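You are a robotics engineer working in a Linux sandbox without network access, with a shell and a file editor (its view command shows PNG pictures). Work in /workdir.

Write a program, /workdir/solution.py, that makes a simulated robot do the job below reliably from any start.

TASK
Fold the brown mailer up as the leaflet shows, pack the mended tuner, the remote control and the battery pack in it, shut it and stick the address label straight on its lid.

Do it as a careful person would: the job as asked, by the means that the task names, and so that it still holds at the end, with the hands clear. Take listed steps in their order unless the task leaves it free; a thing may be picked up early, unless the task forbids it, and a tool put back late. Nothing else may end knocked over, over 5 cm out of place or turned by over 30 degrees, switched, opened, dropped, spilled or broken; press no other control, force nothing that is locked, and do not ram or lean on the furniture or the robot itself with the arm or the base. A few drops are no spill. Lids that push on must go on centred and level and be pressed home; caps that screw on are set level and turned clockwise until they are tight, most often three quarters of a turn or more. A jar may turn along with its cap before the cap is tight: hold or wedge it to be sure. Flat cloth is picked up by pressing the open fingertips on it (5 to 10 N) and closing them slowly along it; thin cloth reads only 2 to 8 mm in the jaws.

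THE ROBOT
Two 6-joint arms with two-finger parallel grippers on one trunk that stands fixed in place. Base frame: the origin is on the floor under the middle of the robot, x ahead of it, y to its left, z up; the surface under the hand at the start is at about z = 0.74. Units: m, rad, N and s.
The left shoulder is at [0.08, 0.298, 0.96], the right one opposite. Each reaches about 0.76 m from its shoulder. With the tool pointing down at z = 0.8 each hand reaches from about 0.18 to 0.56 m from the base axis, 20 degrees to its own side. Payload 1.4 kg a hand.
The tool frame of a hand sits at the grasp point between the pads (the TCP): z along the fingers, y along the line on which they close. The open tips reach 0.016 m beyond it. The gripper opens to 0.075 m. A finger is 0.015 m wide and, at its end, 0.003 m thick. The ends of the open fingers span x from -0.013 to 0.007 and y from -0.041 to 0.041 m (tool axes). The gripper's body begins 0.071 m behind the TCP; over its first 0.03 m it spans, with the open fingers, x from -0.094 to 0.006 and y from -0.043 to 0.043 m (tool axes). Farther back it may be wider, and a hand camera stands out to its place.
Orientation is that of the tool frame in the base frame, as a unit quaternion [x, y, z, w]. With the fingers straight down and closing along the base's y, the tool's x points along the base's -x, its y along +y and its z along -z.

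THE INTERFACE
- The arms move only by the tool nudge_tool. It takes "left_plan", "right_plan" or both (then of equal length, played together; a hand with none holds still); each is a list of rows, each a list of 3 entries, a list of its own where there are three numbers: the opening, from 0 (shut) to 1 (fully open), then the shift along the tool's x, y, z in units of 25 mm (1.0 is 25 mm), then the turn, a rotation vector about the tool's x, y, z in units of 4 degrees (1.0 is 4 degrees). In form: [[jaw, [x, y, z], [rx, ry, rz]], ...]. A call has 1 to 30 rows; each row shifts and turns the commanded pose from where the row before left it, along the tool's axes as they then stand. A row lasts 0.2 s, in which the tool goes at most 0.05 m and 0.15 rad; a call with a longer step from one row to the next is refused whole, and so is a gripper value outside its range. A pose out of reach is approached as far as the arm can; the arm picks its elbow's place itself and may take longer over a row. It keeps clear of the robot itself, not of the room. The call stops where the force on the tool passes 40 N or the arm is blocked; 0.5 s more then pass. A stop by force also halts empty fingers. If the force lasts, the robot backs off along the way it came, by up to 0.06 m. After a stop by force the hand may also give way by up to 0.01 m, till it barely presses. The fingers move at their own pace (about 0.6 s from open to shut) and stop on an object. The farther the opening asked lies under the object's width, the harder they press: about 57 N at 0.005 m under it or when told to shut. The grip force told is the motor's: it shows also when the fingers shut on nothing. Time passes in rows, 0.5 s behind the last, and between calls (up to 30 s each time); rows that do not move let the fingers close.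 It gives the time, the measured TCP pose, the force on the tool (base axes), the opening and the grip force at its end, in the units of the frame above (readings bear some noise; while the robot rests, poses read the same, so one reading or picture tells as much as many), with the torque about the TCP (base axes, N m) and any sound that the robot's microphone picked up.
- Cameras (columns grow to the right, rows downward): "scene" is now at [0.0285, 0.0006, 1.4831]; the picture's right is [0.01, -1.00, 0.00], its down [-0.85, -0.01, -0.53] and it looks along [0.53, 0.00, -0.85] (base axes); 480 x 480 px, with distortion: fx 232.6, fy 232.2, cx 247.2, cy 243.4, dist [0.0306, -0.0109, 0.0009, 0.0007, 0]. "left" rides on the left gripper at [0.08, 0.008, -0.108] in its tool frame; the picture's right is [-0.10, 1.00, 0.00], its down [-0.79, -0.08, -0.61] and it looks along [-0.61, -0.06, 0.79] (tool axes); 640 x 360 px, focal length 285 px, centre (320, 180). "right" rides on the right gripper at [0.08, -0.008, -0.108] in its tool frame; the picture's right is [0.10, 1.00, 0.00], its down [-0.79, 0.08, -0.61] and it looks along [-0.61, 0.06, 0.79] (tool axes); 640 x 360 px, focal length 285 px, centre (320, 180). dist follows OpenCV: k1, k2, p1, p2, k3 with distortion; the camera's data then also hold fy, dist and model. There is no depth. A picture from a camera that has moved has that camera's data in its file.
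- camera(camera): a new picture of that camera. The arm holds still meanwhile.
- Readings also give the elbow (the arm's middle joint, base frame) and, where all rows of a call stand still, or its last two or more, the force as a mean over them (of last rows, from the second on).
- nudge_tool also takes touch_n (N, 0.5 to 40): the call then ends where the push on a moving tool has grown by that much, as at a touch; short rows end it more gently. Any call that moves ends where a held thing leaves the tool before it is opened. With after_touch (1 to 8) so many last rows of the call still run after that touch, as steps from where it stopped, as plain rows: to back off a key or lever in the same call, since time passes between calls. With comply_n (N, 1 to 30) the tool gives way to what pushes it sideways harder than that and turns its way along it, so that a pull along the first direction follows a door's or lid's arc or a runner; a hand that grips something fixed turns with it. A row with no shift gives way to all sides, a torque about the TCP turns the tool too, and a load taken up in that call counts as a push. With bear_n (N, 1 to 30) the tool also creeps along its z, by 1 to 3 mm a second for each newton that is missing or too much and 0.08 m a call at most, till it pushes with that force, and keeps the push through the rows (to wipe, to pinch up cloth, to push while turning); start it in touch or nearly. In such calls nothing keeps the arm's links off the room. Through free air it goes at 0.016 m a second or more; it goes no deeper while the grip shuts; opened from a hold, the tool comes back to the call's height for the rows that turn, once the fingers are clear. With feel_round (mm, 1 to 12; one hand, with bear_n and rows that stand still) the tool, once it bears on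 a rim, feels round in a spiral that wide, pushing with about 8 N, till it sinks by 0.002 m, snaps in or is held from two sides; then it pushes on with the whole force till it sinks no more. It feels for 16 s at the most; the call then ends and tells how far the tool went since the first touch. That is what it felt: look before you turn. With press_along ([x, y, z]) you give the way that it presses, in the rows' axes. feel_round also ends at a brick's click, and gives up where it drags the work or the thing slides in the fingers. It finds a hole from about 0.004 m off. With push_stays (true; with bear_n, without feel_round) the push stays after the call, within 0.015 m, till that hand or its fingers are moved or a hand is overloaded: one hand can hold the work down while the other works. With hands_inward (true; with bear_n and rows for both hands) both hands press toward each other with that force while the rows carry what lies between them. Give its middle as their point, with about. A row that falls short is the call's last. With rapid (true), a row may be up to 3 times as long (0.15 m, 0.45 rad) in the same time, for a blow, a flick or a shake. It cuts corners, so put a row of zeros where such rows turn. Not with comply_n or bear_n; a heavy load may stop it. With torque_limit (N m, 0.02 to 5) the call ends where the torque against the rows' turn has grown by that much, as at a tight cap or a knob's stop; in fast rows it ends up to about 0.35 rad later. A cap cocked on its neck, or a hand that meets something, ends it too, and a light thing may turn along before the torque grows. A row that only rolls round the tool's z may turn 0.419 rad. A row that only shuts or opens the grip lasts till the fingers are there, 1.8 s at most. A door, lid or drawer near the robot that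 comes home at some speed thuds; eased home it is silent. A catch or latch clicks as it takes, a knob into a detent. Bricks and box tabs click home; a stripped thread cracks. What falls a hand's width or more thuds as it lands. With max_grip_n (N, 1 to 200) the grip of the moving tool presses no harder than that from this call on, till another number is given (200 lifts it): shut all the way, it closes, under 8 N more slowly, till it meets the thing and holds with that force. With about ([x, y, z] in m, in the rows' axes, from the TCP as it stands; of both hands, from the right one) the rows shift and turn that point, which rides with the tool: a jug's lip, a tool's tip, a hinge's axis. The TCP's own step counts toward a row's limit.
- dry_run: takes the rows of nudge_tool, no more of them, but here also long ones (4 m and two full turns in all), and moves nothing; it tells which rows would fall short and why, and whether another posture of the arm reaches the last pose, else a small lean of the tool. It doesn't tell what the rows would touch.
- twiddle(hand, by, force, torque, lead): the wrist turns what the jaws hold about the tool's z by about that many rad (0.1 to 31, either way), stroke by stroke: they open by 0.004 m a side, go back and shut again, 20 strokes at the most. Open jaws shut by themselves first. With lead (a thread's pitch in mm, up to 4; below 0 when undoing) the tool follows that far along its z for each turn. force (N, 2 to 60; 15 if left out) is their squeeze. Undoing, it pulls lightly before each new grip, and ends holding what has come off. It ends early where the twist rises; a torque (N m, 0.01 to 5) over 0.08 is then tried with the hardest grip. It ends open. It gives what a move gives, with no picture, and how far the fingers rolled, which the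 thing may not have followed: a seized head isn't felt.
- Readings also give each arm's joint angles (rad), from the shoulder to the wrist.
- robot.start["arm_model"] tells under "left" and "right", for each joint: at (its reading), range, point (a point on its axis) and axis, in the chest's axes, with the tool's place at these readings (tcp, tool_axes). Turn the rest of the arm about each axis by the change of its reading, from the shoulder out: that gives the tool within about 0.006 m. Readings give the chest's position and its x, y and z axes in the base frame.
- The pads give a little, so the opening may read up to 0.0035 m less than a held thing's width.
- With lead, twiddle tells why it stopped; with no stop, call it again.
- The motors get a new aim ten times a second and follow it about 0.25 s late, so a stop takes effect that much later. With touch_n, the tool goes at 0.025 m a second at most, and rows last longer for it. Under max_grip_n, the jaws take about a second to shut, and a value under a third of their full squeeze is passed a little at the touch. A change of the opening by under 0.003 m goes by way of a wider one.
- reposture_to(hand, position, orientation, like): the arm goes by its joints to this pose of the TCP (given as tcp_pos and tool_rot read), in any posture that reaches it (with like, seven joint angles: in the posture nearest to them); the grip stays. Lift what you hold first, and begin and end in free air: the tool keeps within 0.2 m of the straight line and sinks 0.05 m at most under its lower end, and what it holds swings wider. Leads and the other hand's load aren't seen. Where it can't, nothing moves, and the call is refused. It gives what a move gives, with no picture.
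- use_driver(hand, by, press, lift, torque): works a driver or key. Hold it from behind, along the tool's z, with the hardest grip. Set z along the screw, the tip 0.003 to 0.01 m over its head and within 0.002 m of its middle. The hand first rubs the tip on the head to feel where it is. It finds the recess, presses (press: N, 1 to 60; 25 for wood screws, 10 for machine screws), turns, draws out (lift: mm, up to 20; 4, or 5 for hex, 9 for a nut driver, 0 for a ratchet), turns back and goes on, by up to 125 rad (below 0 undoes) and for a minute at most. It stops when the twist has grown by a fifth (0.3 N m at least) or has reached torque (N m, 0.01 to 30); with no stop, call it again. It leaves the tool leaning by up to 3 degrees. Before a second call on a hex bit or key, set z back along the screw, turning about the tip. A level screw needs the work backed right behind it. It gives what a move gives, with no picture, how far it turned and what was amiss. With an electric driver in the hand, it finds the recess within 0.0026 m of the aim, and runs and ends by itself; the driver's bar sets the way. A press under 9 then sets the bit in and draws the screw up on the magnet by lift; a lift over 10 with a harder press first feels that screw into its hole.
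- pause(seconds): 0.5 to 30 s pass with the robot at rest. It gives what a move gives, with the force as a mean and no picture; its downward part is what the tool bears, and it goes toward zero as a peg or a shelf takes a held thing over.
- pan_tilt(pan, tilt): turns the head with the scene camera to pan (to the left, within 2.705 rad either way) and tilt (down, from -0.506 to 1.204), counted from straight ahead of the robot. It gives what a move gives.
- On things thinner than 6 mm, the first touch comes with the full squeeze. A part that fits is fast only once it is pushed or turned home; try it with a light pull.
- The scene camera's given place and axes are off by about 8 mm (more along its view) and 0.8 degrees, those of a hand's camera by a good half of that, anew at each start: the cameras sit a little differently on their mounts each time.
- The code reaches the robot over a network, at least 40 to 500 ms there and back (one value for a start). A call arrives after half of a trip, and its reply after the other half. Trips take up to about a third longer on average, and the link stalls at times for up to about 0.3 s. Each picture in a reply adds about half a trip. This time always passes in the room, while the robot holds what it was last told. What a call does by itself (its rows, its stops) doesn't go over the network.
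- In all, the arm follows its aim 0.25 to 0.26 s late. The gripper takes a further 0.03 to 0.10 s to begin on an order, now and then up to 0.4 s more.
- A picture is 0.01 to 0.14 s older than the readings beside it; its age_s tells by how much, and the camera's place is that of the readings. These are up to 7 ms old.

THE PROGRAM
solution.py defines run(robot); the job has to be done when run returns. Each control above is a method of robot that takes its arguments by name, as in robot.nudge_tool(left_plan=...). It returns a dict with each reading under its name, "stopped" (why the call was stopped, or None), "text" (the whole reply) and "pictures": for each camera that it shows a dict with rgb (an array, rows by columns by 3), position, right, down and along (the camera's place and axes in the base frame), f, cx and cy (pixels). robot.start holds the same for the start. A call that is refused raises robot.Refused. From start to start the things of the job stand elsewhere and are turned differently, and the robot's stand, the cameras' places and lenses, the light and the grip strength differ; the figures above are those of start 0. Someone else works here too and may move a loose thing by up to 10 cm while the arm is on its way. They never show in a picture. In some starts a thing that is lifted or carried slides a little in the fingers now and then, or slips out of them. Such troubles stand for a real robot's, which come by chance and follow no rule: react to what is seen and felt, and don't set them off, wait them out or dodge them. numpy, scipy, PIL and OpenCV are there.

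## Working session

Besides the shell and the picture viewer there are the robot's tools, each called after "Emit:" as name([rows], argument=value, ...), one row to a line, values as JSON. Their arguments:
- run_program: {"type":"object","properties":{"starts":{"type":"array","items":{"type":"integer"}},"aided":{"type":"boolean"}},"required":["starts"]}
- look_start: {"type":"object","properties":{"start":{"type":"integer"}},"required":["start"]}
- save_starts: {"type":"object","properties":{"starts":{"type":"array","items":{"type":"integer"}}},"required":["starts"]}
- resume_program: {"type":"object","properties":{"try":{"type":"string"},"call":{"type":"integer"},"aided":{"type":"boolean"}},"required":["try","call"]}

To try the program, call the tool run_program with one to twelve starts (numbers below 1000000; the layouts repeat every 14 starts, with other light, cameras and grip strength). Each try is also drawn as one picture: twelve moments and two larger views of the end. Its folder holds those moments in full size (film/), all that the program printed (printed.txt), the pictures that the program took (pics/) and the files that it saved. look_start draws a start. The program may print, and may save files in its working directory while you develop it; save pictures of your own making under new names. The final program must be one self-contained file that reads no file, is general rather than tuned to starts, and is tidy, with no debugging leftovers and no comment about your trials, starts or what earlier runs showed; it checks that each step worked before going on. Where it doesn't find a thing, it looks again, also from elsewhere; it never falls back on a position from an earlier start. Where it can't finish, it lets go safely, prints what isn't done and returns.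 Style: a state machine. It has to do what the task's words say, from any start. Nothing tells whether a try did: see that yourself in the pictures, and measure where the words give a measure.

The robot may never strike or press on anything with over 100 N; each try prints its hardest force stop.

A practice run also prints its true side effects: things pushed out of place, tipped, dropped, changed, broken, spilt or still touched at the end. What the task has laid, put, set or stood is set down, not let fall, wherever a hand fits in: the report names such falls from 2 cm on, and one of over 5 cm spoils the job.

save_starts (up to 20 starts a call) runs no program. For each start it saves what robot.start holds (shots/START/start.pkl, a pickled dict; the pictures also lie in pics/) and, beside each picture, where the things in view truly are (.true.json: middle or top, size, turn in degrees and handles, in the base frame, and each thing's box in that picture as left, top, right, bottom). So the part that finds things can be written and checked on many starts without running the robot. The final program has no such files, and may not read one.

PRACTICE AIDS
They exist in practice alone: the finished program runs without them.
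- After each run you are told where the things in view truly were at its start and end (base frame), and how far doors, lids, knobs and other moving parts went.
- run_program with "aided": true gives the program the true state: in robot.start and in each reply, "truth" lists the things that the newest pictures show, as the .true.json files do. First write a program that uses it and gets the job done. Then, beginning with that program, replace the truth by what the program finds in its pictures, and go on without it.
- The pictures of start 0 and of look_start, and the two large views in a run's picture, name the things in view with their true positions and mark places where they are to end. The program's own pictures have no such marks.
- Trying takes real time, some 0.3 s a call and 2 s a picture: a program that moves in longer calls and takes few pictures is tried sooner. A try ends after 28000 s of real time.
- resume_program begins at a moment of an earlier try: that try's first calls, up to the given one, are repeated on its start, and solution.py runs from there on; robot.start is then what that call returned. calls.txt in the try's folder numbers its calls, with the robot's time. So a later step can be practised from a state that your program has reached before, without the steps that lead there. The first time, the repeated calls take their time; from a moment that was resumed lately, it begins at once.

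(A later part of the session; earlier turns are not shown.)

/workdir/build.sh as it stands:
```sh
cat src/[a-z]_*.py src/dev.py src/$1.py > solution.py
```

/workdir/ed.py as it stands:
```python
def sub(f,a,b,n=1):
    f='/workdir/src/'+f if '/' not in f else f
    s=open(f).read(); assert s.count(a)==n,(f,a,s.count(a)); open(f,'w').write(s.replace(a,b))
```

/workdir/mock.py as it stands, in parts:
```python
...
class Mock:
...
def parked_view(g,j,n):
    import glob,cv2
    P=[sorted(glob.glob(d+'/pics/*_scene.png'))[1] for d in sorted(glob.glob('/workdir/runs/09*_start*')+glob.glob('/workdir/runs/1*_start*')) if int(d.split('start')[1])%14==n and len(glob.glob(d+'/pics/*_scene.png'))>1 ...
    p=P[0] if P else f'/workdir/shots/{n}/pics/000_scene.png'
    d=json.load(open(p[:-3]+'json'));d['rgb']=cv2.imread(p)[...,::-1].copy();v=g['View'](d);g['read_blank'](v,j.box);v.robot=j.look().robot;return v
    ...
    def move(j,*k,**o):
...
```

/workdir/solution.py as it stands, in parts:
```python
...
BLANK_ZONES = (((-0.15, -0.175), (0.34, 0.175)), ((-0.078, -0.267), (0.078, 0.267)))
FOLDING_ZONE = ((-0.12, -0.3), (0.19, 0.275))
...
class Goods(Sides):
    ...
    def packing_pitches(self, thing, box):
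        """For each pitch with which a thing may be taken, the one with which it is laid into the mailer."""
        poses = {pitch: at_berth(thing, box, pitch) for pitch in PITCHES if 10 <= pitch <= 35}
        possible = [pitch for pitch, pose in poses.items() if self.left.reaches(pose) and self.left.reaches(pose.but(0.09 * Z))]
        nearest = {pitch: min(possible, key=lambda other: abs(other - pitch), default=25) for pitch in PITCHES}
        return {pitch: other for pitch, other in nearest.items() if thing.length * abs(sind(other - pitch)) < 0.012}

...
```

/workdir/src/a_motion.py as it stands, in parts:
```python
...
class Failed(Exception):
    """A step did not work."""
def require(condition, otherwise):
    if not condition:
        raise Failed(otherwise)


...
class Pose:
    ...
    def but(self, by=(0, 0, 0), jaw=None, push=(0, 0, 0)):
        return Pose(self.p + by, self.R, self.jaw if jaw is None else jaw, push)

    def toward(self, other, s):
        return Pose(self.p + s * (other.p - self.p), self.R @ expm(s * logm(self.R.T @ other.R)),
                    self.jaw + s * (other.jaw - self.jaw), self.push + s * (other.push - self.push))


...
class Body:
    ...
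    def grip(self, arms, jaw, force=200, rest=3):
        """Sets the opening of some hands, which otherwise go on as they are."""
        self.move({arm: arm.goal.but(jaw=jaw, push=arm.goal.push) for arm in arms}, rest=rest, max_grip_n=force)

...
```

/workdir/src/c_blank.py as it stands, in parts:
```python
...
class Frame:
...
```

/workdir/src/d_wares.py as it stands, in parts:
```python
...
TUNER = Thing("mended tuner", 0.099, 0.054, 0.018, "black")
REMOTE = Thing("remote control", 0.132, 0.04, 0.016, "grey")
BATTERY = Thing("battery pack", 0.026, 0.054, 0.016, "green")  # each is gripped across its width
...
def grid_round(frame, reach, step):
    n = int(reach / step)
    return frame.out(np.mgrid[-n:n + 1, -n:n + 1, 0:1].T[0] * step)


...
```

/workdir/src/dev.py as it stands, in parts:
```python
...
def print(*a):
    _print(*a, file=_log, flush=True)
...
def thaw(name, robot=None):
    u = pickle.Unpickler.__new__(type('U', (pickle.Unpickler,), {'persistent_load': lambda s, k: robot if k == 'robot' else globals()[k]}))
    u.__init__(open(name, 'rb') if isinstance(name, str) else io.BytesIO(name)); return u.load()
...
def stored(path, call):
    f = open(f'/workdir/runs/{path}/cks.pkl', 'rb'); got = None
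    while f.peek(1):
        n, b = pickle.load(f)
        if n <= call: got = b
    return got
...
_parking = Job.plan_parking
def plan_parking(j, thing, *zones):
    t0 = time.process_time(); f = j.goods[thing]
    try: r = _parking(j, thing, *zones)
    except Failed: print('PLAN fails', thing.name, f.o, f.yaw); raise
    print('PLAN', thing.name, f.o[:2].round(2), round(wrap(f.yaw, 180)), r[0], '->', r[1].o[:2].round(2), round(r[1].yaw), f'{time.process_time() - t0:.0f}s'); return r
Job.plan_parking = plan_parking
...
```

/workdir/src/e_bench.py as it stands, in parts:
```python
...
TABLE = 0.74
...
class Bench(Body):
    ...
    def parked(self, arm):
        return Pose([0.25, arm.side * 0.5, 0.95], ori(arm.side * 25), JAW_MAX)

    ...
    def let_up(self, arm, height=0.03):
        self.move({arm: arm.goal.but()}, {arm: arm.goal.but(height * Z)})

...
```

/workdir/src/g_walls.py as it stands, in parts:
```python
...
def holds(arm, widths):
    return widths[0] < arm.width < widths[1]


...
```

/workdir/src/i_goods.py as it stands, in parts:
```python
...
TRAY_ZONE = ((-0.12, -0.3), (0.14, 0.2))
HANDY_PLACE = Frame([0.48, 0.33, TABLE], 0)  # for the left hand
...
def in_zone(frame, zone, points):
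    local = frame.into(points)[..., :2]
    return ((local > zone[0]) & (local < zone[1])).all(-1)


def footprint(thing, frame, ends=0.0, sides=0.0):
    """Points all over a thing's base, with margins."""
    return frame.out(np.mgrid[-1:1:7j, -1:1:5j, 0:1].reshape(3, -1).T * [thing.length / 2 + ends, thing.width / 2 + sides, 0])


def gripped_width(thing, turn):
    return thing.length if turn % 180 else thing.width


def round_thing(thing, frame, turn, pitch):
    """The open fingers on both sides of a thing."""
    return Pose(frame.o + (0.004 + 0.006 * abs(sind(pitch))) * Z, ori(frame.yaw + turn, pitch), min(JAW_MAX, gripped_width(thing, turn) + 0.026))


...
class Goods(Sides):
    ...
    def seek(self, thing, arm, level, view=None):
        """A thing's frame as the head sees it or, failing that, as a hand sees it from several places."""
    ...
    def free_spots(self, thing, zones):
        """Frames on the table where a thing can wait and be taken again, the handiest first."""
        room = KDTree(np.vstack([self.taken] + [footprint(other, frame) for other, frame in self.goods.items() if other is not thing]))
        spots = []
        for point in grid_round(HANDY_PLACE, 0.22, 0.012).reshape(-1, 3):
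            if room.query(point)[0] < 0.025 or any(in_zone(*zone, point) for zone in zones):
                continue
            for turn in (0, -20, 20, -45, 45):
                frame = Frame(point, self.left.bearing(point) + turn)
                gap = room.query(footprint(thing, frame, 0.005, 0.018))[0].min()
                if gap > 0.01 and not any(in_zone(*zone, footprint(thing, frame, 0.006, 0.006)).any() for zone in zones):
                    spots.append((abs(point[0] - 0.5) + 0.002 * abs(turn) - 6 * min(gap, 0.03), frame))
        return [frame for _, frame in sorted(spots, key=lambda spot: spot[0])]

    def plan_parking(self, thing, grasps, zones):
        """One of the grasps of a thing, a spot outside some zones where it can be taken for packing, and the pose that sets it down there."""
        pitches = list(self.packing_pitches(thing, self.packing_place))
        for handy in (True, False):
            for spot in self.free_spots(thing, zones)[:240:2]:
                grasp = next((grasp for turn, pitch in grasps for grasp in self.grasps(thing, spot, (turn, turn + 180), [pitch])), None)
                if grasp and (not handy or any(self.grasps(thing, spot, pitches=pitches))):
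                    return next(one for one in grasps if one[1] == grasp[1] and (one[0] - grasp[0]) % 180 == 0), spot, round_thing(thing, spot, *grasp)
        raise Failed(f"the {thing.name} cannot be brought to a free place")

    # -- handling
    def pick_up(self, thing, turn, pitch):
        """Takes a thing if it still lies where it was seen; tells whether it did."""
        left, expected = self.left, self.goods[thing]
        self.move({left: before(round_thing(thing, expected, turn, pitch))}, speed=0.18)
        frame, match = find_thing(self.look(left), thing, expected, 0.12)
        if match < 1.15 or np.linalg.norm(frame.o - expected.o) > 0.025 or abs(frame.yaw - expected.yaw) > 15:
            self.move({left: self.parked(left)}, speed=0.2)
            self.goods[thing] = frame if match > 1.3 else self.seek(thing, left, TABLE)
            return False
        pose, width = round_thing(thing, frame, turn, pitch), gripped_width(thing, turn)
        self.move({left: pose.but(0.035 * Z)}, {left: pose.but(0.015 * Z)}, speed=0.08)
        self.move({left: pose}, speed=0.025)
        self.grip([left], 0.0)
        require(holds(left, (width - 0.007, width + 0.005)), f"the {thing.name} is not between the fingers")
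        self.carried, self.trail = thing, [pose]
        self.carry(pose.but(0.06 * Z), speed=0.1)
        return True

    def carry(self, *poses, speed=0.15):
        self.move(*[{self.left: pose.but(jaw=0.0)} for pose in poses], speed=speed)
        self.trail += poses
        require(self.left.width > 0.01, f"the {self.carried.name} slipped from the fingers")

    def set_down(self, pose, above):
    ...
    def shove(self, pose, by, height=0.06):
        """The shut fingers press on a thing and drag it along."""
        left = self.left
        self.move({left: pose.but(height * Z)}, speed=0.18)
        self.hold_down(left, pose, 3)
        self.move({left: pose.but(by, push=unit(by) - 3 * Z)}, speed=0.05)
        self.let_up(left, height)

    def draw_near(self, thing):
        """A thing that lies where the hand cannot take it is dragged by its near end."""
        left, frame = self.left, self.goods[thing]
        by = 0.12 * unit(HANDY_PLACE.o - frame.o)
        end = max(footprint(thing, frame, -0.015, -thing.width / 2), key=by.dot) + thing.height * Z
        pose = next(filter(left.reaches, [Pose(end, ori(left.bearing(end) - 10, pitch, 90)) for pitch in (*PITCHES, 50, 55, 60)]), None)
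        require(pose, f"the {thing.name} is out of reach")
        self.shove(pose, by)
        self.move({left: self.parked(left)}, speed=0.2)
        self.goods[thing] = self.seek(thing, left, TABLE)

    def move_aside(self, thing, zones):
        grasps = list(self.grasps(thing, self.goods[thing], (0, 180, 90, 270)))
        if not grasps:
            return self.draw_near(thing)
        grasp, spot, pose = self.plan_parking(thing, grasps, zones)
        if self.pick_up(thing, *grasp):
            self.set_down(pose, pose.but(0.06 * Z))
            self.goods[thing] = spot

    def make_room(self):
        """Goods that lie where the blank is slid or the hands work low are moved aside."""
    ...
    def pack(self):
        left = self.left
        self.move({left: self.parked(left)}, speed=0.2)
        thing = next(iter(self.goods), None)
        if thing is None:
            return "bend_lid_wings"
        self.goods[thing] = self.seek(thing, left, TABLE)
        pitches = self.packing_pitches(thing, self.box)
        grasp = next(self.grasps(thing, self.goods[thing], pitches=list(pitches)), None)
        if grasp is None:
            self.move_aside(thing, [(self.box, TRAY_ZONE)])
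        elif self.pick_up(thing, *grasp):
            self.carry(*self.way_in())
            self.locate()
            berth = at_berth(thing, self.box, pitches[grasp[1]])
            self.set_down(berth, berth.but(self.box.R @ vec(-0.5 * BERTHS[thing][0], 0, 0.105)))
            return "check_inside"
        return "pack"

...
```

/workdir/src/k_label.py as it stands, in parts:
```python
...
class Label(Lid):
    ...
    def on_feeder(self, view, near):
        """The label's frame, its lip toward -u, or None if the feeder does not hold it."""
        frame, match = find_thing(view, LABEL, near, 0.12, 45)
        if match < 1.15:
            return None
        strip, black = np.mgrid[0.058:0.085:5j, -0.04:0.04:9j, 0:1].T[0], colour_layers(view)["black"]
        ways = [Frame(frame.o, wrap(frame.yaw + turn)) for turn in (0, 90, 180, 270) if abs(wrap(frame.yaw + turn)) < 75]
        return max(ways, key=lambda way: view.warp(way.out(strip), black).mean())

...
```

View /workdir/v/a.png

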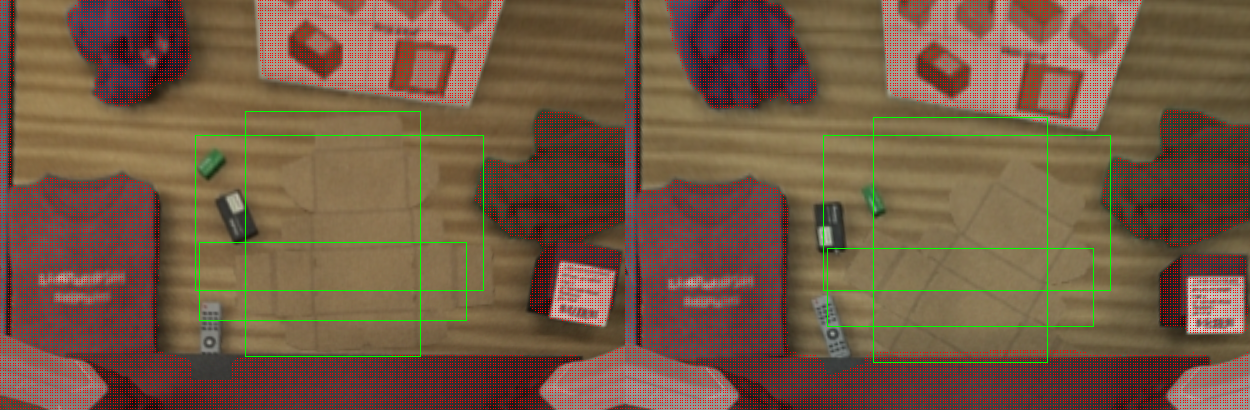

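```bash
cd /workdir && cat > /tmp/e3.py <<'EOF'
import sys; sys.path.insert(0,'/workdir')
from ed import sub
f='i_goods.py'
sub(f,'''grid_round(HANDY_PLACE, 0.22, 0.012)''','''grid_round(HANDY_PLACE, 0.22, 0.01)''')
sub(f,'''room.query(footprint(thing, frame, 0.005, 0.018))[0].min()
                if gap > 0.01 and not any(in_zone(*zone, footprint(thing, frame, 0.006, 0.006)).any() for zone in zones):
                    spots.append((abs(point[0] - 0.5) + 0.002 * abs(turn) - 6 * min(gap, 0.03), frame))''',
'''room.query(footprint(thing, frame, 0.0, 0.01))[0].min()
                if gap > 0.01 and not any(in_zone(*zone, footprint(thing, frame, 0.002, 0.002)).any() for zone in zones):
                    spots.append((abs(point[0] - 0.5) + 0.002 * abs(turn) - 6 * min(gap, 0.03), frame))''')
sub(f,'''        for handy in (True, False):
            for spot in self.free_spots(thing, zones)[:240:2]:''','''        spots = self.free_spots(thing, zones)
        for handy in (True, False):
            for spot in spots[:40] + spots[40::1 + len(spots) // 80]:''')
sub(f,'''        raise Failed(f"the {thing.name} cannot be brought to a free place")
''','''        return None
''')
sub(f,'''and the pose that sets it down there."""''','''and the pose that sets it down there; or None."""''')
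sub(f,'''        if match < 1.15 or np.linalg.norm(frame.o - expected.o) > 0.025 or abs(frame.yaw - expected.yaw) > 15:
            self.move({left: self.parked(left)}, speed=0.2)
            self.goods[thing] = frame if match > 1.3 else self.seek(thing, left, TABLE)
            return False
        pose, width = round_thing(thing, frame, turn, pitch), gripped_width(thing, turn)
        self.move({left: pose.but(0.035 * Z)}, {left: pose.but(0.015 * Z)}, speed=0.08)
        self.move({left: pose}, speed=0.025)
        self.grip([left], 0.0)
        require(holds(left, (width - 0.007, width + 0.005)), f"the {thing.name} is not between the fingers")
        self.carried, self.trail = thing, [pose]
        self.carry(pose.but(0.06 * Z), speed=0.1)
        return True
''','''        if match > 1.15 and np.linalg.norm(frame.o - expected.o) < 0.025 and abs(frame.yaw - expected.yaw) < 15:
            pose, width = round_thing(thing, frame, turn, pitch), gripped_width(thing, turn)
            self.move({left: pose.but(0.035 * Z)}, {left: pose.but(0.02 * Z)}, speed=0.08)
            self.move({left: pose}, speed=0.025)
            self.grip([left], 0.0)
            if holds(left, (width - 0.007, width + 0.005)):
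                self.carried, self.trail = thing, [pose]
                self.carry(pose.but(0.06 * Z), speed=0.1)
                return True
            self.grip([left], pose.jaw)
            self.let_up(left, 0.06)
        self.seek_again(thing)
        return False

    def seek_again(self, thing):
        self.move({self.left: self.parked(self.left)}, speed=0.2)
        self.goods[thing] = self.seek(thing, self.left, TABLE)
''')
sub(f,'''        self.shove(pose, by)
        self.move({left: self.parked(left)}, speed=0.2)
        self.goods[thing] = self.seek(thing, left, TABLE)

    def move_aside(self, thing, zones):
        grasps = list(self.grasps(thing, self.goods[thing], (0, 180, 90, 270)))
        if not grasps:
            return self.draw_near(thing)
        grasp, spot, pose = self.plan_parking(thing, grasps, zones)
        if self.pick_up(thing, *grasp):
            self.set_down(pose, pose.but(0.06 * Z))
            self.goods[thing] = spot
''','''        self.shove(pose, by)
        self.seek_again(thing)

    def move_aside(self, thing, zones):
        """Tries to lay a thing down outside some zones; tells whether there was a way to try."""
        grasps = list(self.grasps(thing, self.goods[thing], (0, 180, 90, 270)))
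        plan = grasps and self.plan_parking(thing, grasps, zones)
        if plan:
            grasp, spot, pose = plan
            if self.pick_up(thing, *grasp):
                self.set_down(pose, pose.but(0.06 * Z))
                self.goods[thing] = spot
        return bool(plan)
''')
sub(f,'''.any() for zone in zones):
                self.move_aside(thing, zones)
''','''.any() for zone in zones) and self.move_aside(thing, zones):
''')
sub(f,'''        if grasp is None:
            self.move_aside(thing, [(self.box, TRAY_ZONE)])
''','''        if grasp is None:
            if not self.move_aside(thing, [(self.box, TRAY_ZONE)]):
                self.draw_near(thing)
''')
EOF
python3 /tmp/e3.py; bash build.sh exp60; time (for p in "7 8" "3 4" "2 11" "13 1"; do for n in $p; do timeout 550 python3 mock.py $n > /tmp/m$n.txt 2>&1 & done; wait; done); for n in 7 8 3 4 2 11 13 1; do echo == $n; grep -E "PLAN|time|Error|room -" /tmp/m$n.txt | cut -c1-130; done
```

```text
== 7
    print('PLAN', thing.name, f.o[:2].round(2), round(wrap(f.yaw, 180)), r[0], '->', r[1].o[:2].round(2), round(r[1].yaw), f'{time
TypeError: 'NoneType' object is not subscriptable
== 8
    print('PLAN', thing.name, f.o[:2].round(2), round(wrap(f.yaw, 180)), r[0], '->', r[1].o[:2].round(2), round(r[1].yaw), f'{time
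TypeError: 'NoneType' object is not subscriptable
== 3
time 801 calls 327
PLAN [0.349 0.12 ] []
PLAN remote control [0.37 0.26] 0 (0, 40) -> [0.68 0.52] 40 2s
PLAN mended tuner [0.55 0.15] 28 (0, 35) -> [0.68 0.41] 10 0s
PLAN battery pack [0.28 0.14] 37 (90, 45) -> [0.69 0.31] 46 1s
#285 peel_label+8 <- room -2 f- feeder r 7/13
== 4
    print('PLAN', thing.name, f.o[:2].round(2), round(wrap(f.yaw, 180)), r[0], '->', r[1].o[:2].round(2), round(r[1].yaw), f'{time
TypeError: 'NoneType' object is not subscriptable
== 2
time 1456 calls 519
PLAN [ 0.36  -0.025] []
PLAN remote control [0.35 0.25] 68 (0, 20) -> [0.44 0.28] -3 0s
#51 set_back_wall+21 <- room -7 cam feeder r 19/21
#52 set_back_wall+22 <- miss left 5 [  13   37   93   56   36 -112]; room -7 cam feeder r 1/15
== 11
time 767 calls 317
PLAN [ 0.36  -0.025] []
PLAN mended tuner [0.55 0.23] 5 (0, 20) -> [0.51 0.29] -1 1s
PLAN battery pack [0.71 0.19] -45 (0, 45) -> [0.61 0.28] -2 1s
#62 set_back_wall+21 <- room -8 cam feeder r 19/21
#63 set_back_wall+22 <- miss left 5 [  13   37   93   56   36 -112]; room -7 cam feeder r 1/15
#274 peel_label+8 <- room -2 f- feeder r 7/13
== 13
    print('PLAN', thing.name, f.o[:2].round(2), round(wrap(f.yaw, 180)), r[0], '->', r[1].o[:2].round(2), round(r[1].yaw), f'{time
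TypeError: 'NoneType' object is not subscriptable
== 1
time 788 calls 328
PLAN [0.36 0.03] []
PLAN remote control [0.44 0.33] -10 (0, 20) -> [0.5  0.34] 5 1s
PLAN mended tuner [0.29 0.26] -13 (0, 10) -> [0.35 0.34] 8 1s
PLAN battery pack [0.66 0.24] -71 (270, 30) -> [0.61 0.37] 27 2s
#73 set_back_wall+21 <- room -2 cam feeder r 19/21
#74 set_back_wall+22 <- miss left 12 [   6   31  102   53   39 -112]; room -2 cam feeder r 1/15
#90 fold_ear+7 <- room -3 plate feeder r 16/17
#285 peel_label+8 <- room -2 f+ feeder r 7/13
real	1m51.482s
user	2m39.327s
sys	0m2.729s
```

```bash
cd /workdir && python3 - <<'EOF'
from ed import sub
sub('dev.py','''    try: r = _parking(j, thing, *zones)
    except Failed: print('PLAN fails', thing.name, f.o, f.yaw); raise
''','''    r = _parking(j, thing, *zones)
    if not r: print('PLAN fails', thing.name, f.o, f.yaw, f'{time.process_time() - t0:.0f}s'); return
''')
sub('/workdir/mock.py','p=P[0] if P','p=P[-1] if P')
EOF
cat > /tmp/pl.py <<'EOF'
import sys; sys.path.insert(0,'/workdir')
from lib import *
for r in sys.argv[1:]:
    n=[int(l.split()[3]) for l in open(f'/workdir/runs/{r}/log.txt') if l.startswith('## make_room')][0]
    j=thaw(stored(r,n+4))[0]
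    zones = [(j.box.toward(j.flat_place, share), zone) for share in np.linspace(0, 1, 5) for zone in BLANK_ZONES]+[(Frame(j.fold_place.o, 0), FOLDING_ZONE)]
    print(r,j.flat_place.o)
    for T in (REMOTE,TUNER,BATTERY):
        g=list(j.grasps(T,j.goods[T],(0,180,90,270)));S=j.free_spots(T,zones)
        print(' ',T.name,j.goods[T].o[:2],sorted(p for t,p in g),'pack',sorted(j.packing_pitches(T,j.packing_place)),len(S),sorted({round(s.o[0],2).item() for s in S}), any(in_zone(*z, footprint(T, j.goods[T])).any() for z in zones))
        p=j.plan_parking(T,g,zones)
        if p: j.goods[T]=p[1]
EOF
python3 /tmp/pl.py 098_start7 098_start8 098_start4 098_start13
```

```text
098_start7 [ 0.3389 -0.015   0.74  ]
  remote control [0.2289 0.2261] [-30, -25, -20] pack [5, 10, 15, 20, 25, 30, 35, 40] 514 [0.27, 0.28, 0.29, 0.3, 0.31, 0.32, 0.33, 0.34, 0.35, 0.36, 0.37, 0.38, 0.39, 0.4, 0.41, 0.42, 0.43, 0.44, 0.45, 0.46, 0.47, 0.48, 0.55, 0.56, 0.57, 0.58, 0.59, 0.6, 0.61, 0.62, 0.63, 0.64, 0.65, 0.66, 0.67, 0.68, 0.69, 0.7] True
PLAN remote control [0.23 0.23] -2 (0, -20) -> [0.47 0.29] -1 1s
  mended tuner [0.4627 0.1765] [-25, -20, -15, -10, -5, 0, 5, 10, 15, 20, 25, 30, 35, 40, 45] pack [5, 10, 15, 20, 25, 30, 35, 40] 665 [0.59, 0.6, 0.61, 0.62, 0.63, 0.64, 0.65, 0.66, 0.67, 0.68, 0.69, 0.7] True
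PLAN mended tuner [0.46 0.18] 25 (0, 20) -> [0.62 0.32] 2 1s
  battery pack [0.5667 0.2263] [-5, 0, 0, 5, 5, 10, 10, 15, 15, 20, 20, 25, 25, 30, 30, 35, 35, 40, 40, 45, 45] pack [-5, 0, 5, 10, 15, 20, 25, 30, 35, 40, 45] 1018 [0.26, 0.27, 0.28, 0.29, 0.3, 0.31, 0.32, 0.33, 0.57, 0.58, 0.59, 0.6, 0.61, 0.62, 0.63, 0.64, 0.65, 0.66, 0.67, 0.68, 0.69, 0.7] True
PLAN battery pack [0.57 0.23] 45 (0, 20) -> [0.59 0.44] 15 1s
098_start8 [ 0.325 -0.02   0.74 ]
  remote control [0.2441 0.2357] [-30, -25, -20, -15] pack [5, 10, 15, 20, 25, 30, 35, 40] 240 [0.56, 0.57, 0.58, 0.59, 0.6, 0.61, 0.62, 0.63, 0.64, 0.65, 0.66, 0.67, 0.68, 0.69, 0.7] True
PLAN fails remote control [0.2441 0.2357 0.74  ] 18.5 4s
  mended tuner [0.438 0.238] [-15, -10, -5, 0, 5, 10, 15, 20, 25, 30, 35, 40, 45] pack [5, 10, 15, 20, 25, 30, 35, 40] 438 [0.56, 0.57, 0.58, 0.59, 0.6, 0.61, 0.62, 0.63, 0.64, 0.65, 0.66, 0.67, 0.68, 0.69, 0.7] True
PLAN mended tuner [0.44 0.24] 4 (0, 20) -> [0.6  0.29] -1 1s
  battery pack [0.4949 0.1525] [-10, -5, -5, 0, 0, 5, 5, 10, 10, 15, 15, 20, 20, 25, 25, 30, 30, 35, 35, 40, 40, 45, 45] pack [-5, 0, 5, 10, 15, 20, 25, 30, 35, 40, 45] 983 [0.5, 0.56, 0.57, 0.58, 0.59, 0.6, 0.61, 0.62, 0.63, 0.64, 0.65, 0.66, 0.67, 0.68, 0.69, 0.7] True
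PLAN battery pack [0.49 0.15] -60 (0, 20) -> [0.59 0.4 ] 11 1s
098_start4 [ 0.36 -0.    0.74]
  remote control [0.3101 0.2491] [-30, -25, -20, -15, -10, -5, 0, 5, 10, 15, 20] pack [5, 10, 15, 20, 25, 30, 35, 40] 397 [0.27, 0.28, 0.29, 0.3, 0.31, 0.32, 0.33, 0.34, 0.35, 0.36, 0.37, 0.38, 0.39, 0.4, 0.41, 0.42, 0.43, 0.44, 0.45, 0.46, 0.47, 0.48, 0.49, 0.5, 0.51, 0.52, 0.53, 0.54, 0.55, 0.56, 0.57, 0.58, 0.59, 0.6, 0.61, 0.62, 0.63, 0.64, 0.65, 0.66, 0.67, 0.68, 0.69, 0.7] True
PLAN remote control [0.31 0.25] -5 (0, 20) -> [0.5  0.31] 1 1s
  mended tuner [0.5092 0.1956] [-5, 0, 5, 10, 15, 20, 25, 30, 35, 40, 45] pack [5, 10, 15, 20, 25, 30, 35, 40] 391 [0.26, 0.27, 0.28, 0.29, 0.3, 0.31, 0.32, 0.33, 0.34, 0.35, 0.36, 0.37, 0.62, 0.63, 0.64, 0.65, 0.66, 0.67, 0.68, 0.69, 0.7] True
PLAN mended tuner [0.51 0.2 ] -35 (0, 20) -> [0.35 0.31] 2 1s
  battery pack [0.6552 0.2816] [30, 35, 35, 40, 40, 45, 45] pack [-5, 0, 5, 10, 15, 20, 25, 30, 35, 40, 45] 990 [0.26, 0.27, 0.59, 0.6, 0.61, 0.62, 0.63, 0.64, 0.65, 0.66, 0.67, 0.68, 0.69, 0.7] True
PLAN battery pack [0.66 0.28] -40 (0, 30) -> [0.63 0.37] 7 1s
098_start13 [0.3363 0.055  0.74  ]
  remote control [0.2971 0.3521] [-30, -25, -20, -15, -10, -5, 0, 5, 10] pack [5, 10, 15, 20, 25, 30, 35, 40] 393 [0.61, 0.62, 0.63, 0.64, 0.65, 0.66, 0.67, 0.68, 0.69, 0.7] False
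PLAN fails remote control [0.2971 0.3521 0.74  ] 4.0 8s
  mended tuner [0.5076 0.3271] [-10, -5, 0, 5, 10, 15, 20, 25, 30, 35, 40, 45] pack [5, 10, 15, 20, 25, 30, 35, 40] 556 [0.6, 0.61, 0.62, 0.63, 0.64, 0.65, 0.66, 0.67, 0.68, 0.69, 0.7] True
PLAN mended tuner [0.51 0.33] 35 (0, 25) -> [0.64 0.37] 7 1s
  battery pack [0.234  0.2749] [-30, -30, -30, -25, -25, -25, -20, -20, -20, -15, -15, -10, -10, -5, -5, 0, 0, 5, 5, 10, 10, 15, 15, 20, 20, 25, 25, 30, 30, 35] pack [-10, -5, 0, 5, 10, 15, 20, 25, 30, 35, 40, 45] 716 [0.39, 0.4, 0.41, 0.42, 0.43, 0.44, 0.45, 0.46, 0.47, 0.48, 0.49, 0.5, 0.51, 0.52, 0.53, 0.54, 0.55, 0.56, 0.6, 0.61, 0.62, 0.63, 0.64, 0.65, 0.66, 0.67, 0.68, 0.69, 0.7] False
PLAN battery pack [0.23 0.27] -5 (90, 20) -> [0.5  0.37] 9 1s
```

```bash
cd /workdir && bash build.sh exp60; (timeout 550 python3 mock.py 8 > /tmp/m8.txt 2>&1 &  timeout 550 python3 mock.py 13 > /tmp/m13.txt 2>&1; wait); for n in 8 13; do echo == $n; grep -E "PLAN|time|Error|room -" /tmp/m$n.txt | cut -c1-130; done; cp -r src old/src_099
```

```text
== 8
time 1459 calls 526
PLAN [0.33 0.12] []
PLAN fails remote control [0.244 0.238 0.74 ] 18.0 4s
PLAN mended tuner [0.44 0.24] 4 (180, 35) -> [0.64 0.54] 22 1s
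PLAN fails remote control [0.244 0.238 0.74 ] 18.0 0s
PLAN battery pack [0.5  0.15] -64 (180, 20) -> [0.59 0.43] 14 0s
PLAN fails remote control [0.244 0.238 0.74 ] 18.0 0s
PLAN fails remote control [0.244 0.238 0.74 ] 18.0 4s
PLAN fails remote control [0.244 0.238 0.74 ] 18.0 4s
PLAN fails remote control [0.244 0.238 0.74 ] 18.0 3s
PLAN fails remote control [0.244 0.238 0.74 ] 18.0 3s
PLAN fails remote control [0.244 0.238 0.74 ] 18.0 4s
PLAN fails remote control [0.244 0.238 0.74 ] 18.0 4s
PLAN fails remote control [0.244 0.238 0.74 ] 18.0 4s
PLAN fails remote control [0.244 0.238 0.74 ] 18.0 4s
PLAN fails remote control [0.244 0.238 0.74 ] 18.0 4s
PLAN fails remote control [0.244 0.238 0.74 ] 18.0 4s
PLAN fails remote control [0.244 0.238 0.74 ] 18.0 4s
PLAN fails remote control [0.244 0.238 0.74 ] 18.0 3s
PLAN fails remote control [0.244 0.238 0.74 ] 18.0 3s
PLAN fails remote control [0.244 0.238 0.74 ] 18.0 3s
PLAN fails remote control [0.244 0.238 0.74 ] 18.0 3s
PLAN fails remote control [0.244 0.238 0.74 ] 18.0 3s
PLAN fails remote control [0.244 0.238 0.74 ] 18.0 3s
PLAN fails remote control [0.244 0.238 0.74 ] 18.0 3s
PLAN fails remote control [0.244 0.238 0.74 ] 18.0 3s
PLAN fails remote control [0.244 0.238 0.74 ] 18.0 3s
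PLAN fails remote control [0.244 0.238 0.74 ] 18.0 4s
PLAN fails remote control [0.244 0.238 0.74 ] 18.0 4s
PLAN fails remote control [0.244 0.238 0.74 ] 18.0 4s
PLAN fails remote control [0.244 0.238 0.74 ] 18.0 4s
PLAN fails remote control [0.244 0.238 0.74 ] 18.0 4s
PLAN fails remote control [0.244 0.238 0.74 ] 18.0 4s
PLAN fails remote control [0.244 0.238 0.74 ] 18.0 4s
PLAN fails remote control [0.244 0.238 0.74 ] 18.0 5s
PLAN fails remote control [0.244 0.238 0.74 ] 18.0 4s
PLAN fails remote control [0.244 0.238 0.74 ] 18.0 4s
PLAN fails remote control [0.244 0.238 0.74 ] 18.0 4s
PLAN fails remote control [0.244 0.238 0.74 ] 18.0 4s
PLAN fails remote control [0.244 0.238 0.74 ] 18.0 4s
PLAN fails remote control [0.244 0.238 0.74 ] 18.0 4s
PLAN fails remote control [0.244 0.238 0.74 ] 18.0 4s
PLAN fails remote control [0.244 0.238 0.74 ] 18.0 4s
PLAN fails remote control [0.244 0.238 0.74 ] 18.0 4s
PLAN fails remote control [0.244 0.238 0.74 ] 18.0 4s
PLAN fails remote control [0.244 0.238 0.74 ] 18.0 4s
PLAN fails remote control [0.244 0.238 0.74 ] 18.0 4s
PLAN fails remote control [0.244 0.238 0.74 ] 18.0 4s
== 13
time 750 calls 308
PLAN [0.338 0.12 ] []
PLAN fails remote control [0.3   0.352 0.74 ] 4.0 7s
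PLAN mended tuner [0.51 0.33] 35 (0, 35) -> [0.67 0.44] 13 1s
PLAN fails remote control [0.3   0.352 0.74 ] 4.0 1s
PLAN fails battery pack [0.236 0.275 0.74 ] -7.0 32s
#263 peel_label+8 <- room -2 f+ feeder r 7/13
```

Emit:
run_program(starts=[29,30,31,32,33,34,35,36,37,38,39,41], aided=true)

```text
start 29: the program ran to its end; ended at 871 s after 512 calls; force stops 3, the hardest at 40 N; side effects: none; picture: runs/099_start29/film.png
truly, at the start (base frame, m): brown mailer middle [0.36, 0.023, 0.741], turned -110.0 degrees; mended tuner middle [0.29, 0.265, 0.749], turned -13.0 degrees; brown mailer inside top [0.364, 0.022, 0.743], turned -110.0 degrees; remote control middle [0.442, 0.327, 0.748], turned -100.0 degrees; battery pack middle [0.659, 0.235, 0.748], turned 19.0 degrees; address label middle [0.321, -0.304, 0.815], turned -121.0 degrees; brown mailer right outer wall middle [0.312, -0.108, 0.741], turned to 0.0 degrees (shut 90.0, open 0.0); brown mailer right front ear middle [0.222, -0.063, 0.741], turned to -0.0 degrees (shut 90.0, open 0.0); brown mailer left front ear middle [0.313, 0.178, 0.741], turned to -0.0 degrees (shut 90.0, open 0.0); brown mailer right wall top middle [0.298, -0.145, 0.741], turned to 0.0 degrees (shut 90.0, open 0.0); brown mailer right inner wall middle [0.284, -0.182, 0.741], turned to 0.0 degrees (shut 90.0, open 0.0); brown mailer left inner wall middle [0.437, 0.228, 0.741], turned to 0.0 degrees (shut 90.0, open 0.0); brown mailer left wall top middle [0.423, 0.192, 0.741], turned to 0.0 degrees (shut 90.0, open 0.0); brown mailer front wall middle [0.267, 0.058, 0.741], turned to 0.0 degrees (shut 90.0, open 0.0); brown mailer left outer wall middle [0.409, 0.154, 0.741], turned to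 -0.0 degrees (shut 90.0, open 0.0); brown mailer right back ear middle [0.408, -0.132, 0.741], turned to 0.0 degrees (shut 90.0, open 0.0)
truly, at the end (base frame, m): brown mailer middle [0.453, 0.027, 0.741], turned -79.0 degrees; mended tuner middle [0.328, 0.355, 0.749], turned 8.0 degrees; brown mailer inside top [0.457, 0.028, 0.743], turned -79.0 degrees; remote control middle [0.499, 0.339, 0.748], turned -84.0 degrees; battery pack middle [0.659, 0.235, 0.748], turned 19.0 degrees; address label middle [0.321, -0.304, 0.815], turned -121.0 degrees; brown mailer right lid wing middle [0.572, -0.07, 0.873], turned to 1.5 degrees (shut 90.0, open 0.0); brown mailer left lid wing middle [0.524, 0.164, 0.873], turned to 1.8 degrees (shut 90.0, open 0.0); brown mailer right back ear middle [0.524, -0.075, 0.782], turned to 60.3 degrees (shut 90.0, open 0.0); brown mailer left inner wall middle [0.416, 0.209, 0.784], turned to 1.0 degrees (shut 90.0, open 0.0); brown mailer right inner wall middle [0.497, -0.187, 0.746], turned to -0.1 degrees (shut 90.0, open 0.0); brown mailer right wall top middle [0.489, -0.149, 0.745], turned to 0.2 degrees (shut 90.0, open 0.0); brown mailer right outer wall middle [0.481, -0.11, 0.743], turned to 2.4 degrees (shut 90.0, open 0.0); brown mailer left back ear middle [0.477, 0.136, 0.783], turned to 86.7 degrees (shut 90.0, open 0.0); brown mailer lid middle [0.549, 0.047, 0.873], turned to 1.9 degrees (shut 90.0, open 0.0); brown mailer left outer wall middle [0.425, 0.165, 0.742], turned to 0.3 degrees (shut 90.0, open 0.0)
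truly, parts that move: brown mailer right outer wall turns from 90 (shut) to 0 (open) degrees: 0 at the start, 0 to 16.1 on the way, 2.4 at the end; brown mailer right front ear turns from 90 (shut) to 0 (open) degrees: -0 at the start, -0 to 172 on the way, 79.2 at the end; brown mailer left front ear turns from 90 (shut) to 0 (open) degrees: -0 at the start, -13.1 to 3.3 on the way, -0.3 at the end; brown mailer right wall top turns from 90 (shut) to 0 (open) degrees: 0 at the start, 0 to 0.5 on the way, 0.2 at the end; brown mailer right inner wall turns from 90 (shut) to 0 (open) degrees: 0 at the start, -0.1 to 0 on the way, -0.1 at the end; brown mailer left inner wall turns from 90 (shut) to 0 (open) degrees: 0 at the start, 0 to 9.7 on the way, 1 at the end; brown mailer left wall top turns from 90 (shut) to 0 (open) degrees: 0 at the start, 0 to 133.1 on the way, 77.4 at the end; brown mailer front wall turns from 90 (shut) to 0 (open) degrees: 0 at the start, 0 to 92.1 on the way, 52.7 at the end

start 30: the program ran to its end; ended at 493 s after 269 calls; force stops 0; side effects: none; picture: runs/099_start30/film.png
truly, at the start (base frame, m): brown mailer middle [0.424, -0.03, 0.741], turned -92.0 degrees; mended tuner middle [0.594, 0.285, 0.749], turned -173.0 degrees; brown mailer inside top [0.428, -0.03, 0.743], turned -92.0 degrees; remote control middle [0.351, 0.251, 0.748], turned -22.0 degrees; battery pack middle [0.74, 0.183, 0.748], turned 116.0 degrees; address label middle [0.368, -0.364, 0.815], turned -98.0 degrees; brown mailer right front ear middle [0.321, -0.156, 0.741], turned to -0.0 degrees (shut 90.0, open 0.0); brown mailer front wall middle [0.324, -0.027, 0.741], turned to 0.0 degrees (shut 90.0, open 0.0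); brown mailer right outer wall middle [0.42, -0.17, 0.741], turned to -0.0 degrees (shut 90.0, open 0.0); brown mailer right wall top middle [0.419, -0.21, 0.741], turned to 0.0 degrees (shut 90.0, open 0.0); brown mailer right inner wall middle [0.418, -0.249, 0.741], turned to 0.0 degrees (shut 90.0, open 0.0); brown mailer left front ear middle [0.329, 0.102, 0.741], turned to -0.0 degrees (shut 90.0, open 0.0); brown mailer right back ear middle [0.52, -0.162, 0.741], turned to 0.0 degrees (shut 90.0, open 0.0); brown mailer back wall middle [0.525, -0.033, 0.741], turned to 0.0 degrees (shut 90.0, open 0.0); brown mailer left outer wall middle [0.429, 0.11, 0.741], turned to 0.0 degrees (shut 90.0, open 0.0); folded grey t-shirt middle [0.509, 0.511, 0.769], turned -89.0 degrees
truly, at the end (base frame, m): brown mailer middle [0.424, -0.03, 0.741], turned -92.0 degrees; mended tuner middle [0.594, 0.285, 0.749], turned -173.0 degrees; brown mailer inside top [0.428, -0.03, 0.743], turned -92.0 degrees; remote control middle [0.351, 0.251, 0.748], turned -22.0 degrees; battery pack middle [0.74, 0.183, 0.748], turned 116.0 degrees; address label middle [0.368, -0.364, 0.815], turned -98.0 degrees; label feeder middle [0.401, -0.368, 0.777], turned -98.0 degrees; folded grey t-shirt middle [0.509, 0.511, 0.769], turned -89.0 degrees; folded grey t-shirt middle [0.526, 0.516, 0.749], turned -91.0 degrees; white button middle [0.437, 0.739, 0.755], turned -90.0 degrees; brown mailer right inner wall middle [0.418, -0.249, 0.741], turned to 0.0 degrees (shut 90.0, open 0.0); black button middle [0.437, 0.781, 0.755], turned -90.0 degrees; brown mailer right wall top middle [0.419, -0.21, 0.741], turned to 0.0 degrees (shut 90.0, open 0.0); brown mailer right front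 ear middle [0.321, -0.156, 0.741], turned to -0.0 degrees (shut 90.0, open 0.0); brown mailer left inner wall middle [0.431, 0.189, 0.741], turned to 0.0 degrees (shut 90.0, open 0.0); white fuse middle [0.443, 0.825, 0.759], turned -90.0 degrees
truly, parts that move: brown mailer right front ear turns from 90 (shut) to 0 (open) degrees: -0 at the start, -0 to -0 on the way, -0 at the end; brown mailer front wall turns from 90 (shut) to 0 (open) degrees: 0 at the start, 0 to 0 on the way, 0 at the end; brown mailer right outer wall turns from 90 (shut) to 0 (open) degrees: -0 at the start, -0 to -0 on the way, -0 at the end; brown mailer right wall top turns from 90 (shut) to 0 (open) degrees: 0 at the start, 0 to 0 on the way, 0 at the end; brown mailer right inner wall turns from 90 (shut) to 0 (open) degrees: 0 at the start, 0 to 0 on the way, 0 at the end; brown mailer left front ear turns from 90 (shut) to 0 (open) degrees: -0 at the start, -0 to -0 on the way, -0 at the end; brown mailer right back ear turns from 90 (shut) to 0 (open) degrees: 0 at the start, 0 to 0 on the way, 0 at the end; brown mailer back wall turns from 90 (shut) to 0 (open) degrees: 0 at the start, 0 to 0 on the way, 0 at the end

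start 31: the program ran to its end; ended at 598 s after 387 calls; force stops 2, the hardest at 40 N; side effects: none; picture: runs/099_start31/film.png
truly, at the start (base frame, m): brown mailer middle [0.349, -0.102, 0.742], turned -105.0 degrees; mended tuner middle [0.548, 0.152, 0.749], turned 28.0 degrees; brown mailer inside top [0.353, -0.103, 0.743], turned -105.0 degrees; remote control middle [0.367, 0.258, 0.748], turned -90.0 degrees; battery pack middle [0.278, 0.143, 0.748], turned 127.0 degrees; address label middle [0.328, -0.455, 0.815], turned -108.0 degrees; brown mailer right outer wall middle [0.314, -0.237, 0.742], turned to -0.0 degrees (shut 90.0, open 0.0); brown mailer right wall top middle [0.304, -0.276, 0.742], turned to 0.0 degrees (shut 90.0, open 0.0); brown mailer right back ear middle [0.412, -0.252, 0.742], turned to -0.0 degrees (shut 90.0, open 0.0); folded grey t-shirt middle [0.409, 0.461, 0.769], turned -89.0 degrees; brown mailer right inner wall middle [0.294, -0.314, 0.742], turned to 0.0 degrees (shut 90.0, open 0.0); brown mailer right front ear middle [0.221, -0.201, 0.742], turned to -0.0 degrees (shut 90.0, open 0.0); brown mailer back wall middle [0.447, -0.128, 0.742], turned to 0.0 degrees (shut 90.0, open 0.0); folded grey t-shirt middle [0.426, 0.466, 0.749], turned -91.0 degrees; brown mailer front wall middle [0.252, -0.077, 0.742], turned to -0.0 degrees (shut 90.0, open 0.0); brown mailer right lid wing middle [0.512, -0.268, 0.742], turned to 1.0 degrees (shut 90.0, open 0.0)
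truly, at the end (base frame, m): brown mailer middle [0.402, -0.083, 0.741], turned -84.0 degrees; mended tuner middle [0.52, 0.26, 0.749], turned -6.0 degrees; brown mailer inside top [0.406, -0.082, 0.743], turned -84.0 degrees; remote control middle [0.367, 0.258, 0.748], turned -90.0 degrees; battery pack middle [0.615, 0.3, 0.748], turned 111.0 degrees; address label middle [0.328, -0.455, 0.815], turned -108.0 degrees; label feeder middle [0.36, -0.465, 0.777], turned -108.0 degrees; folded grey t-shirt middle [0.409, 0.461, 0.769], turned -89.0 degrees; folded grey t-shirt middle [0.426, 0.466, 0.749], turned -91.0 degrees; brown mailer right inner wall middle [0.426, -0.3, 0.748], turned to 0.3 degrees (shut 90.0, open 0.0); range knob middle [0.445, 0.7, 0.76], turned -90.0 degrees; brown mailer right wall top middle [0.421, -0.261, 0.745], turned to 0.5 degrees (shut 90.0, open 0.0); brown mailer right front ear middle [0.351, -0.188, 0.787], turned to 91.5 degrees (shut 90.0, open 0.0); parts board middle [0.425, 0.755, 0.75], turned -90.0 degrees; green t-shirt middle [0.578, -0.506, 0.763], its own corners (two of the hem, then the upper outer ends) [[0.646, -0.447, 0.746], [0.562, -0.527, 0.742], [0.541, -0.333, 0.741], [0.7, -0.414, 0.741]], the middle of its top edge [0.594, -0.371, 0.748], 21% lying open; brown mailer right outer wall middle [0.417, -0.222, 0.743], turned to 2.8 degrees (shut 90.0, open 0.0)
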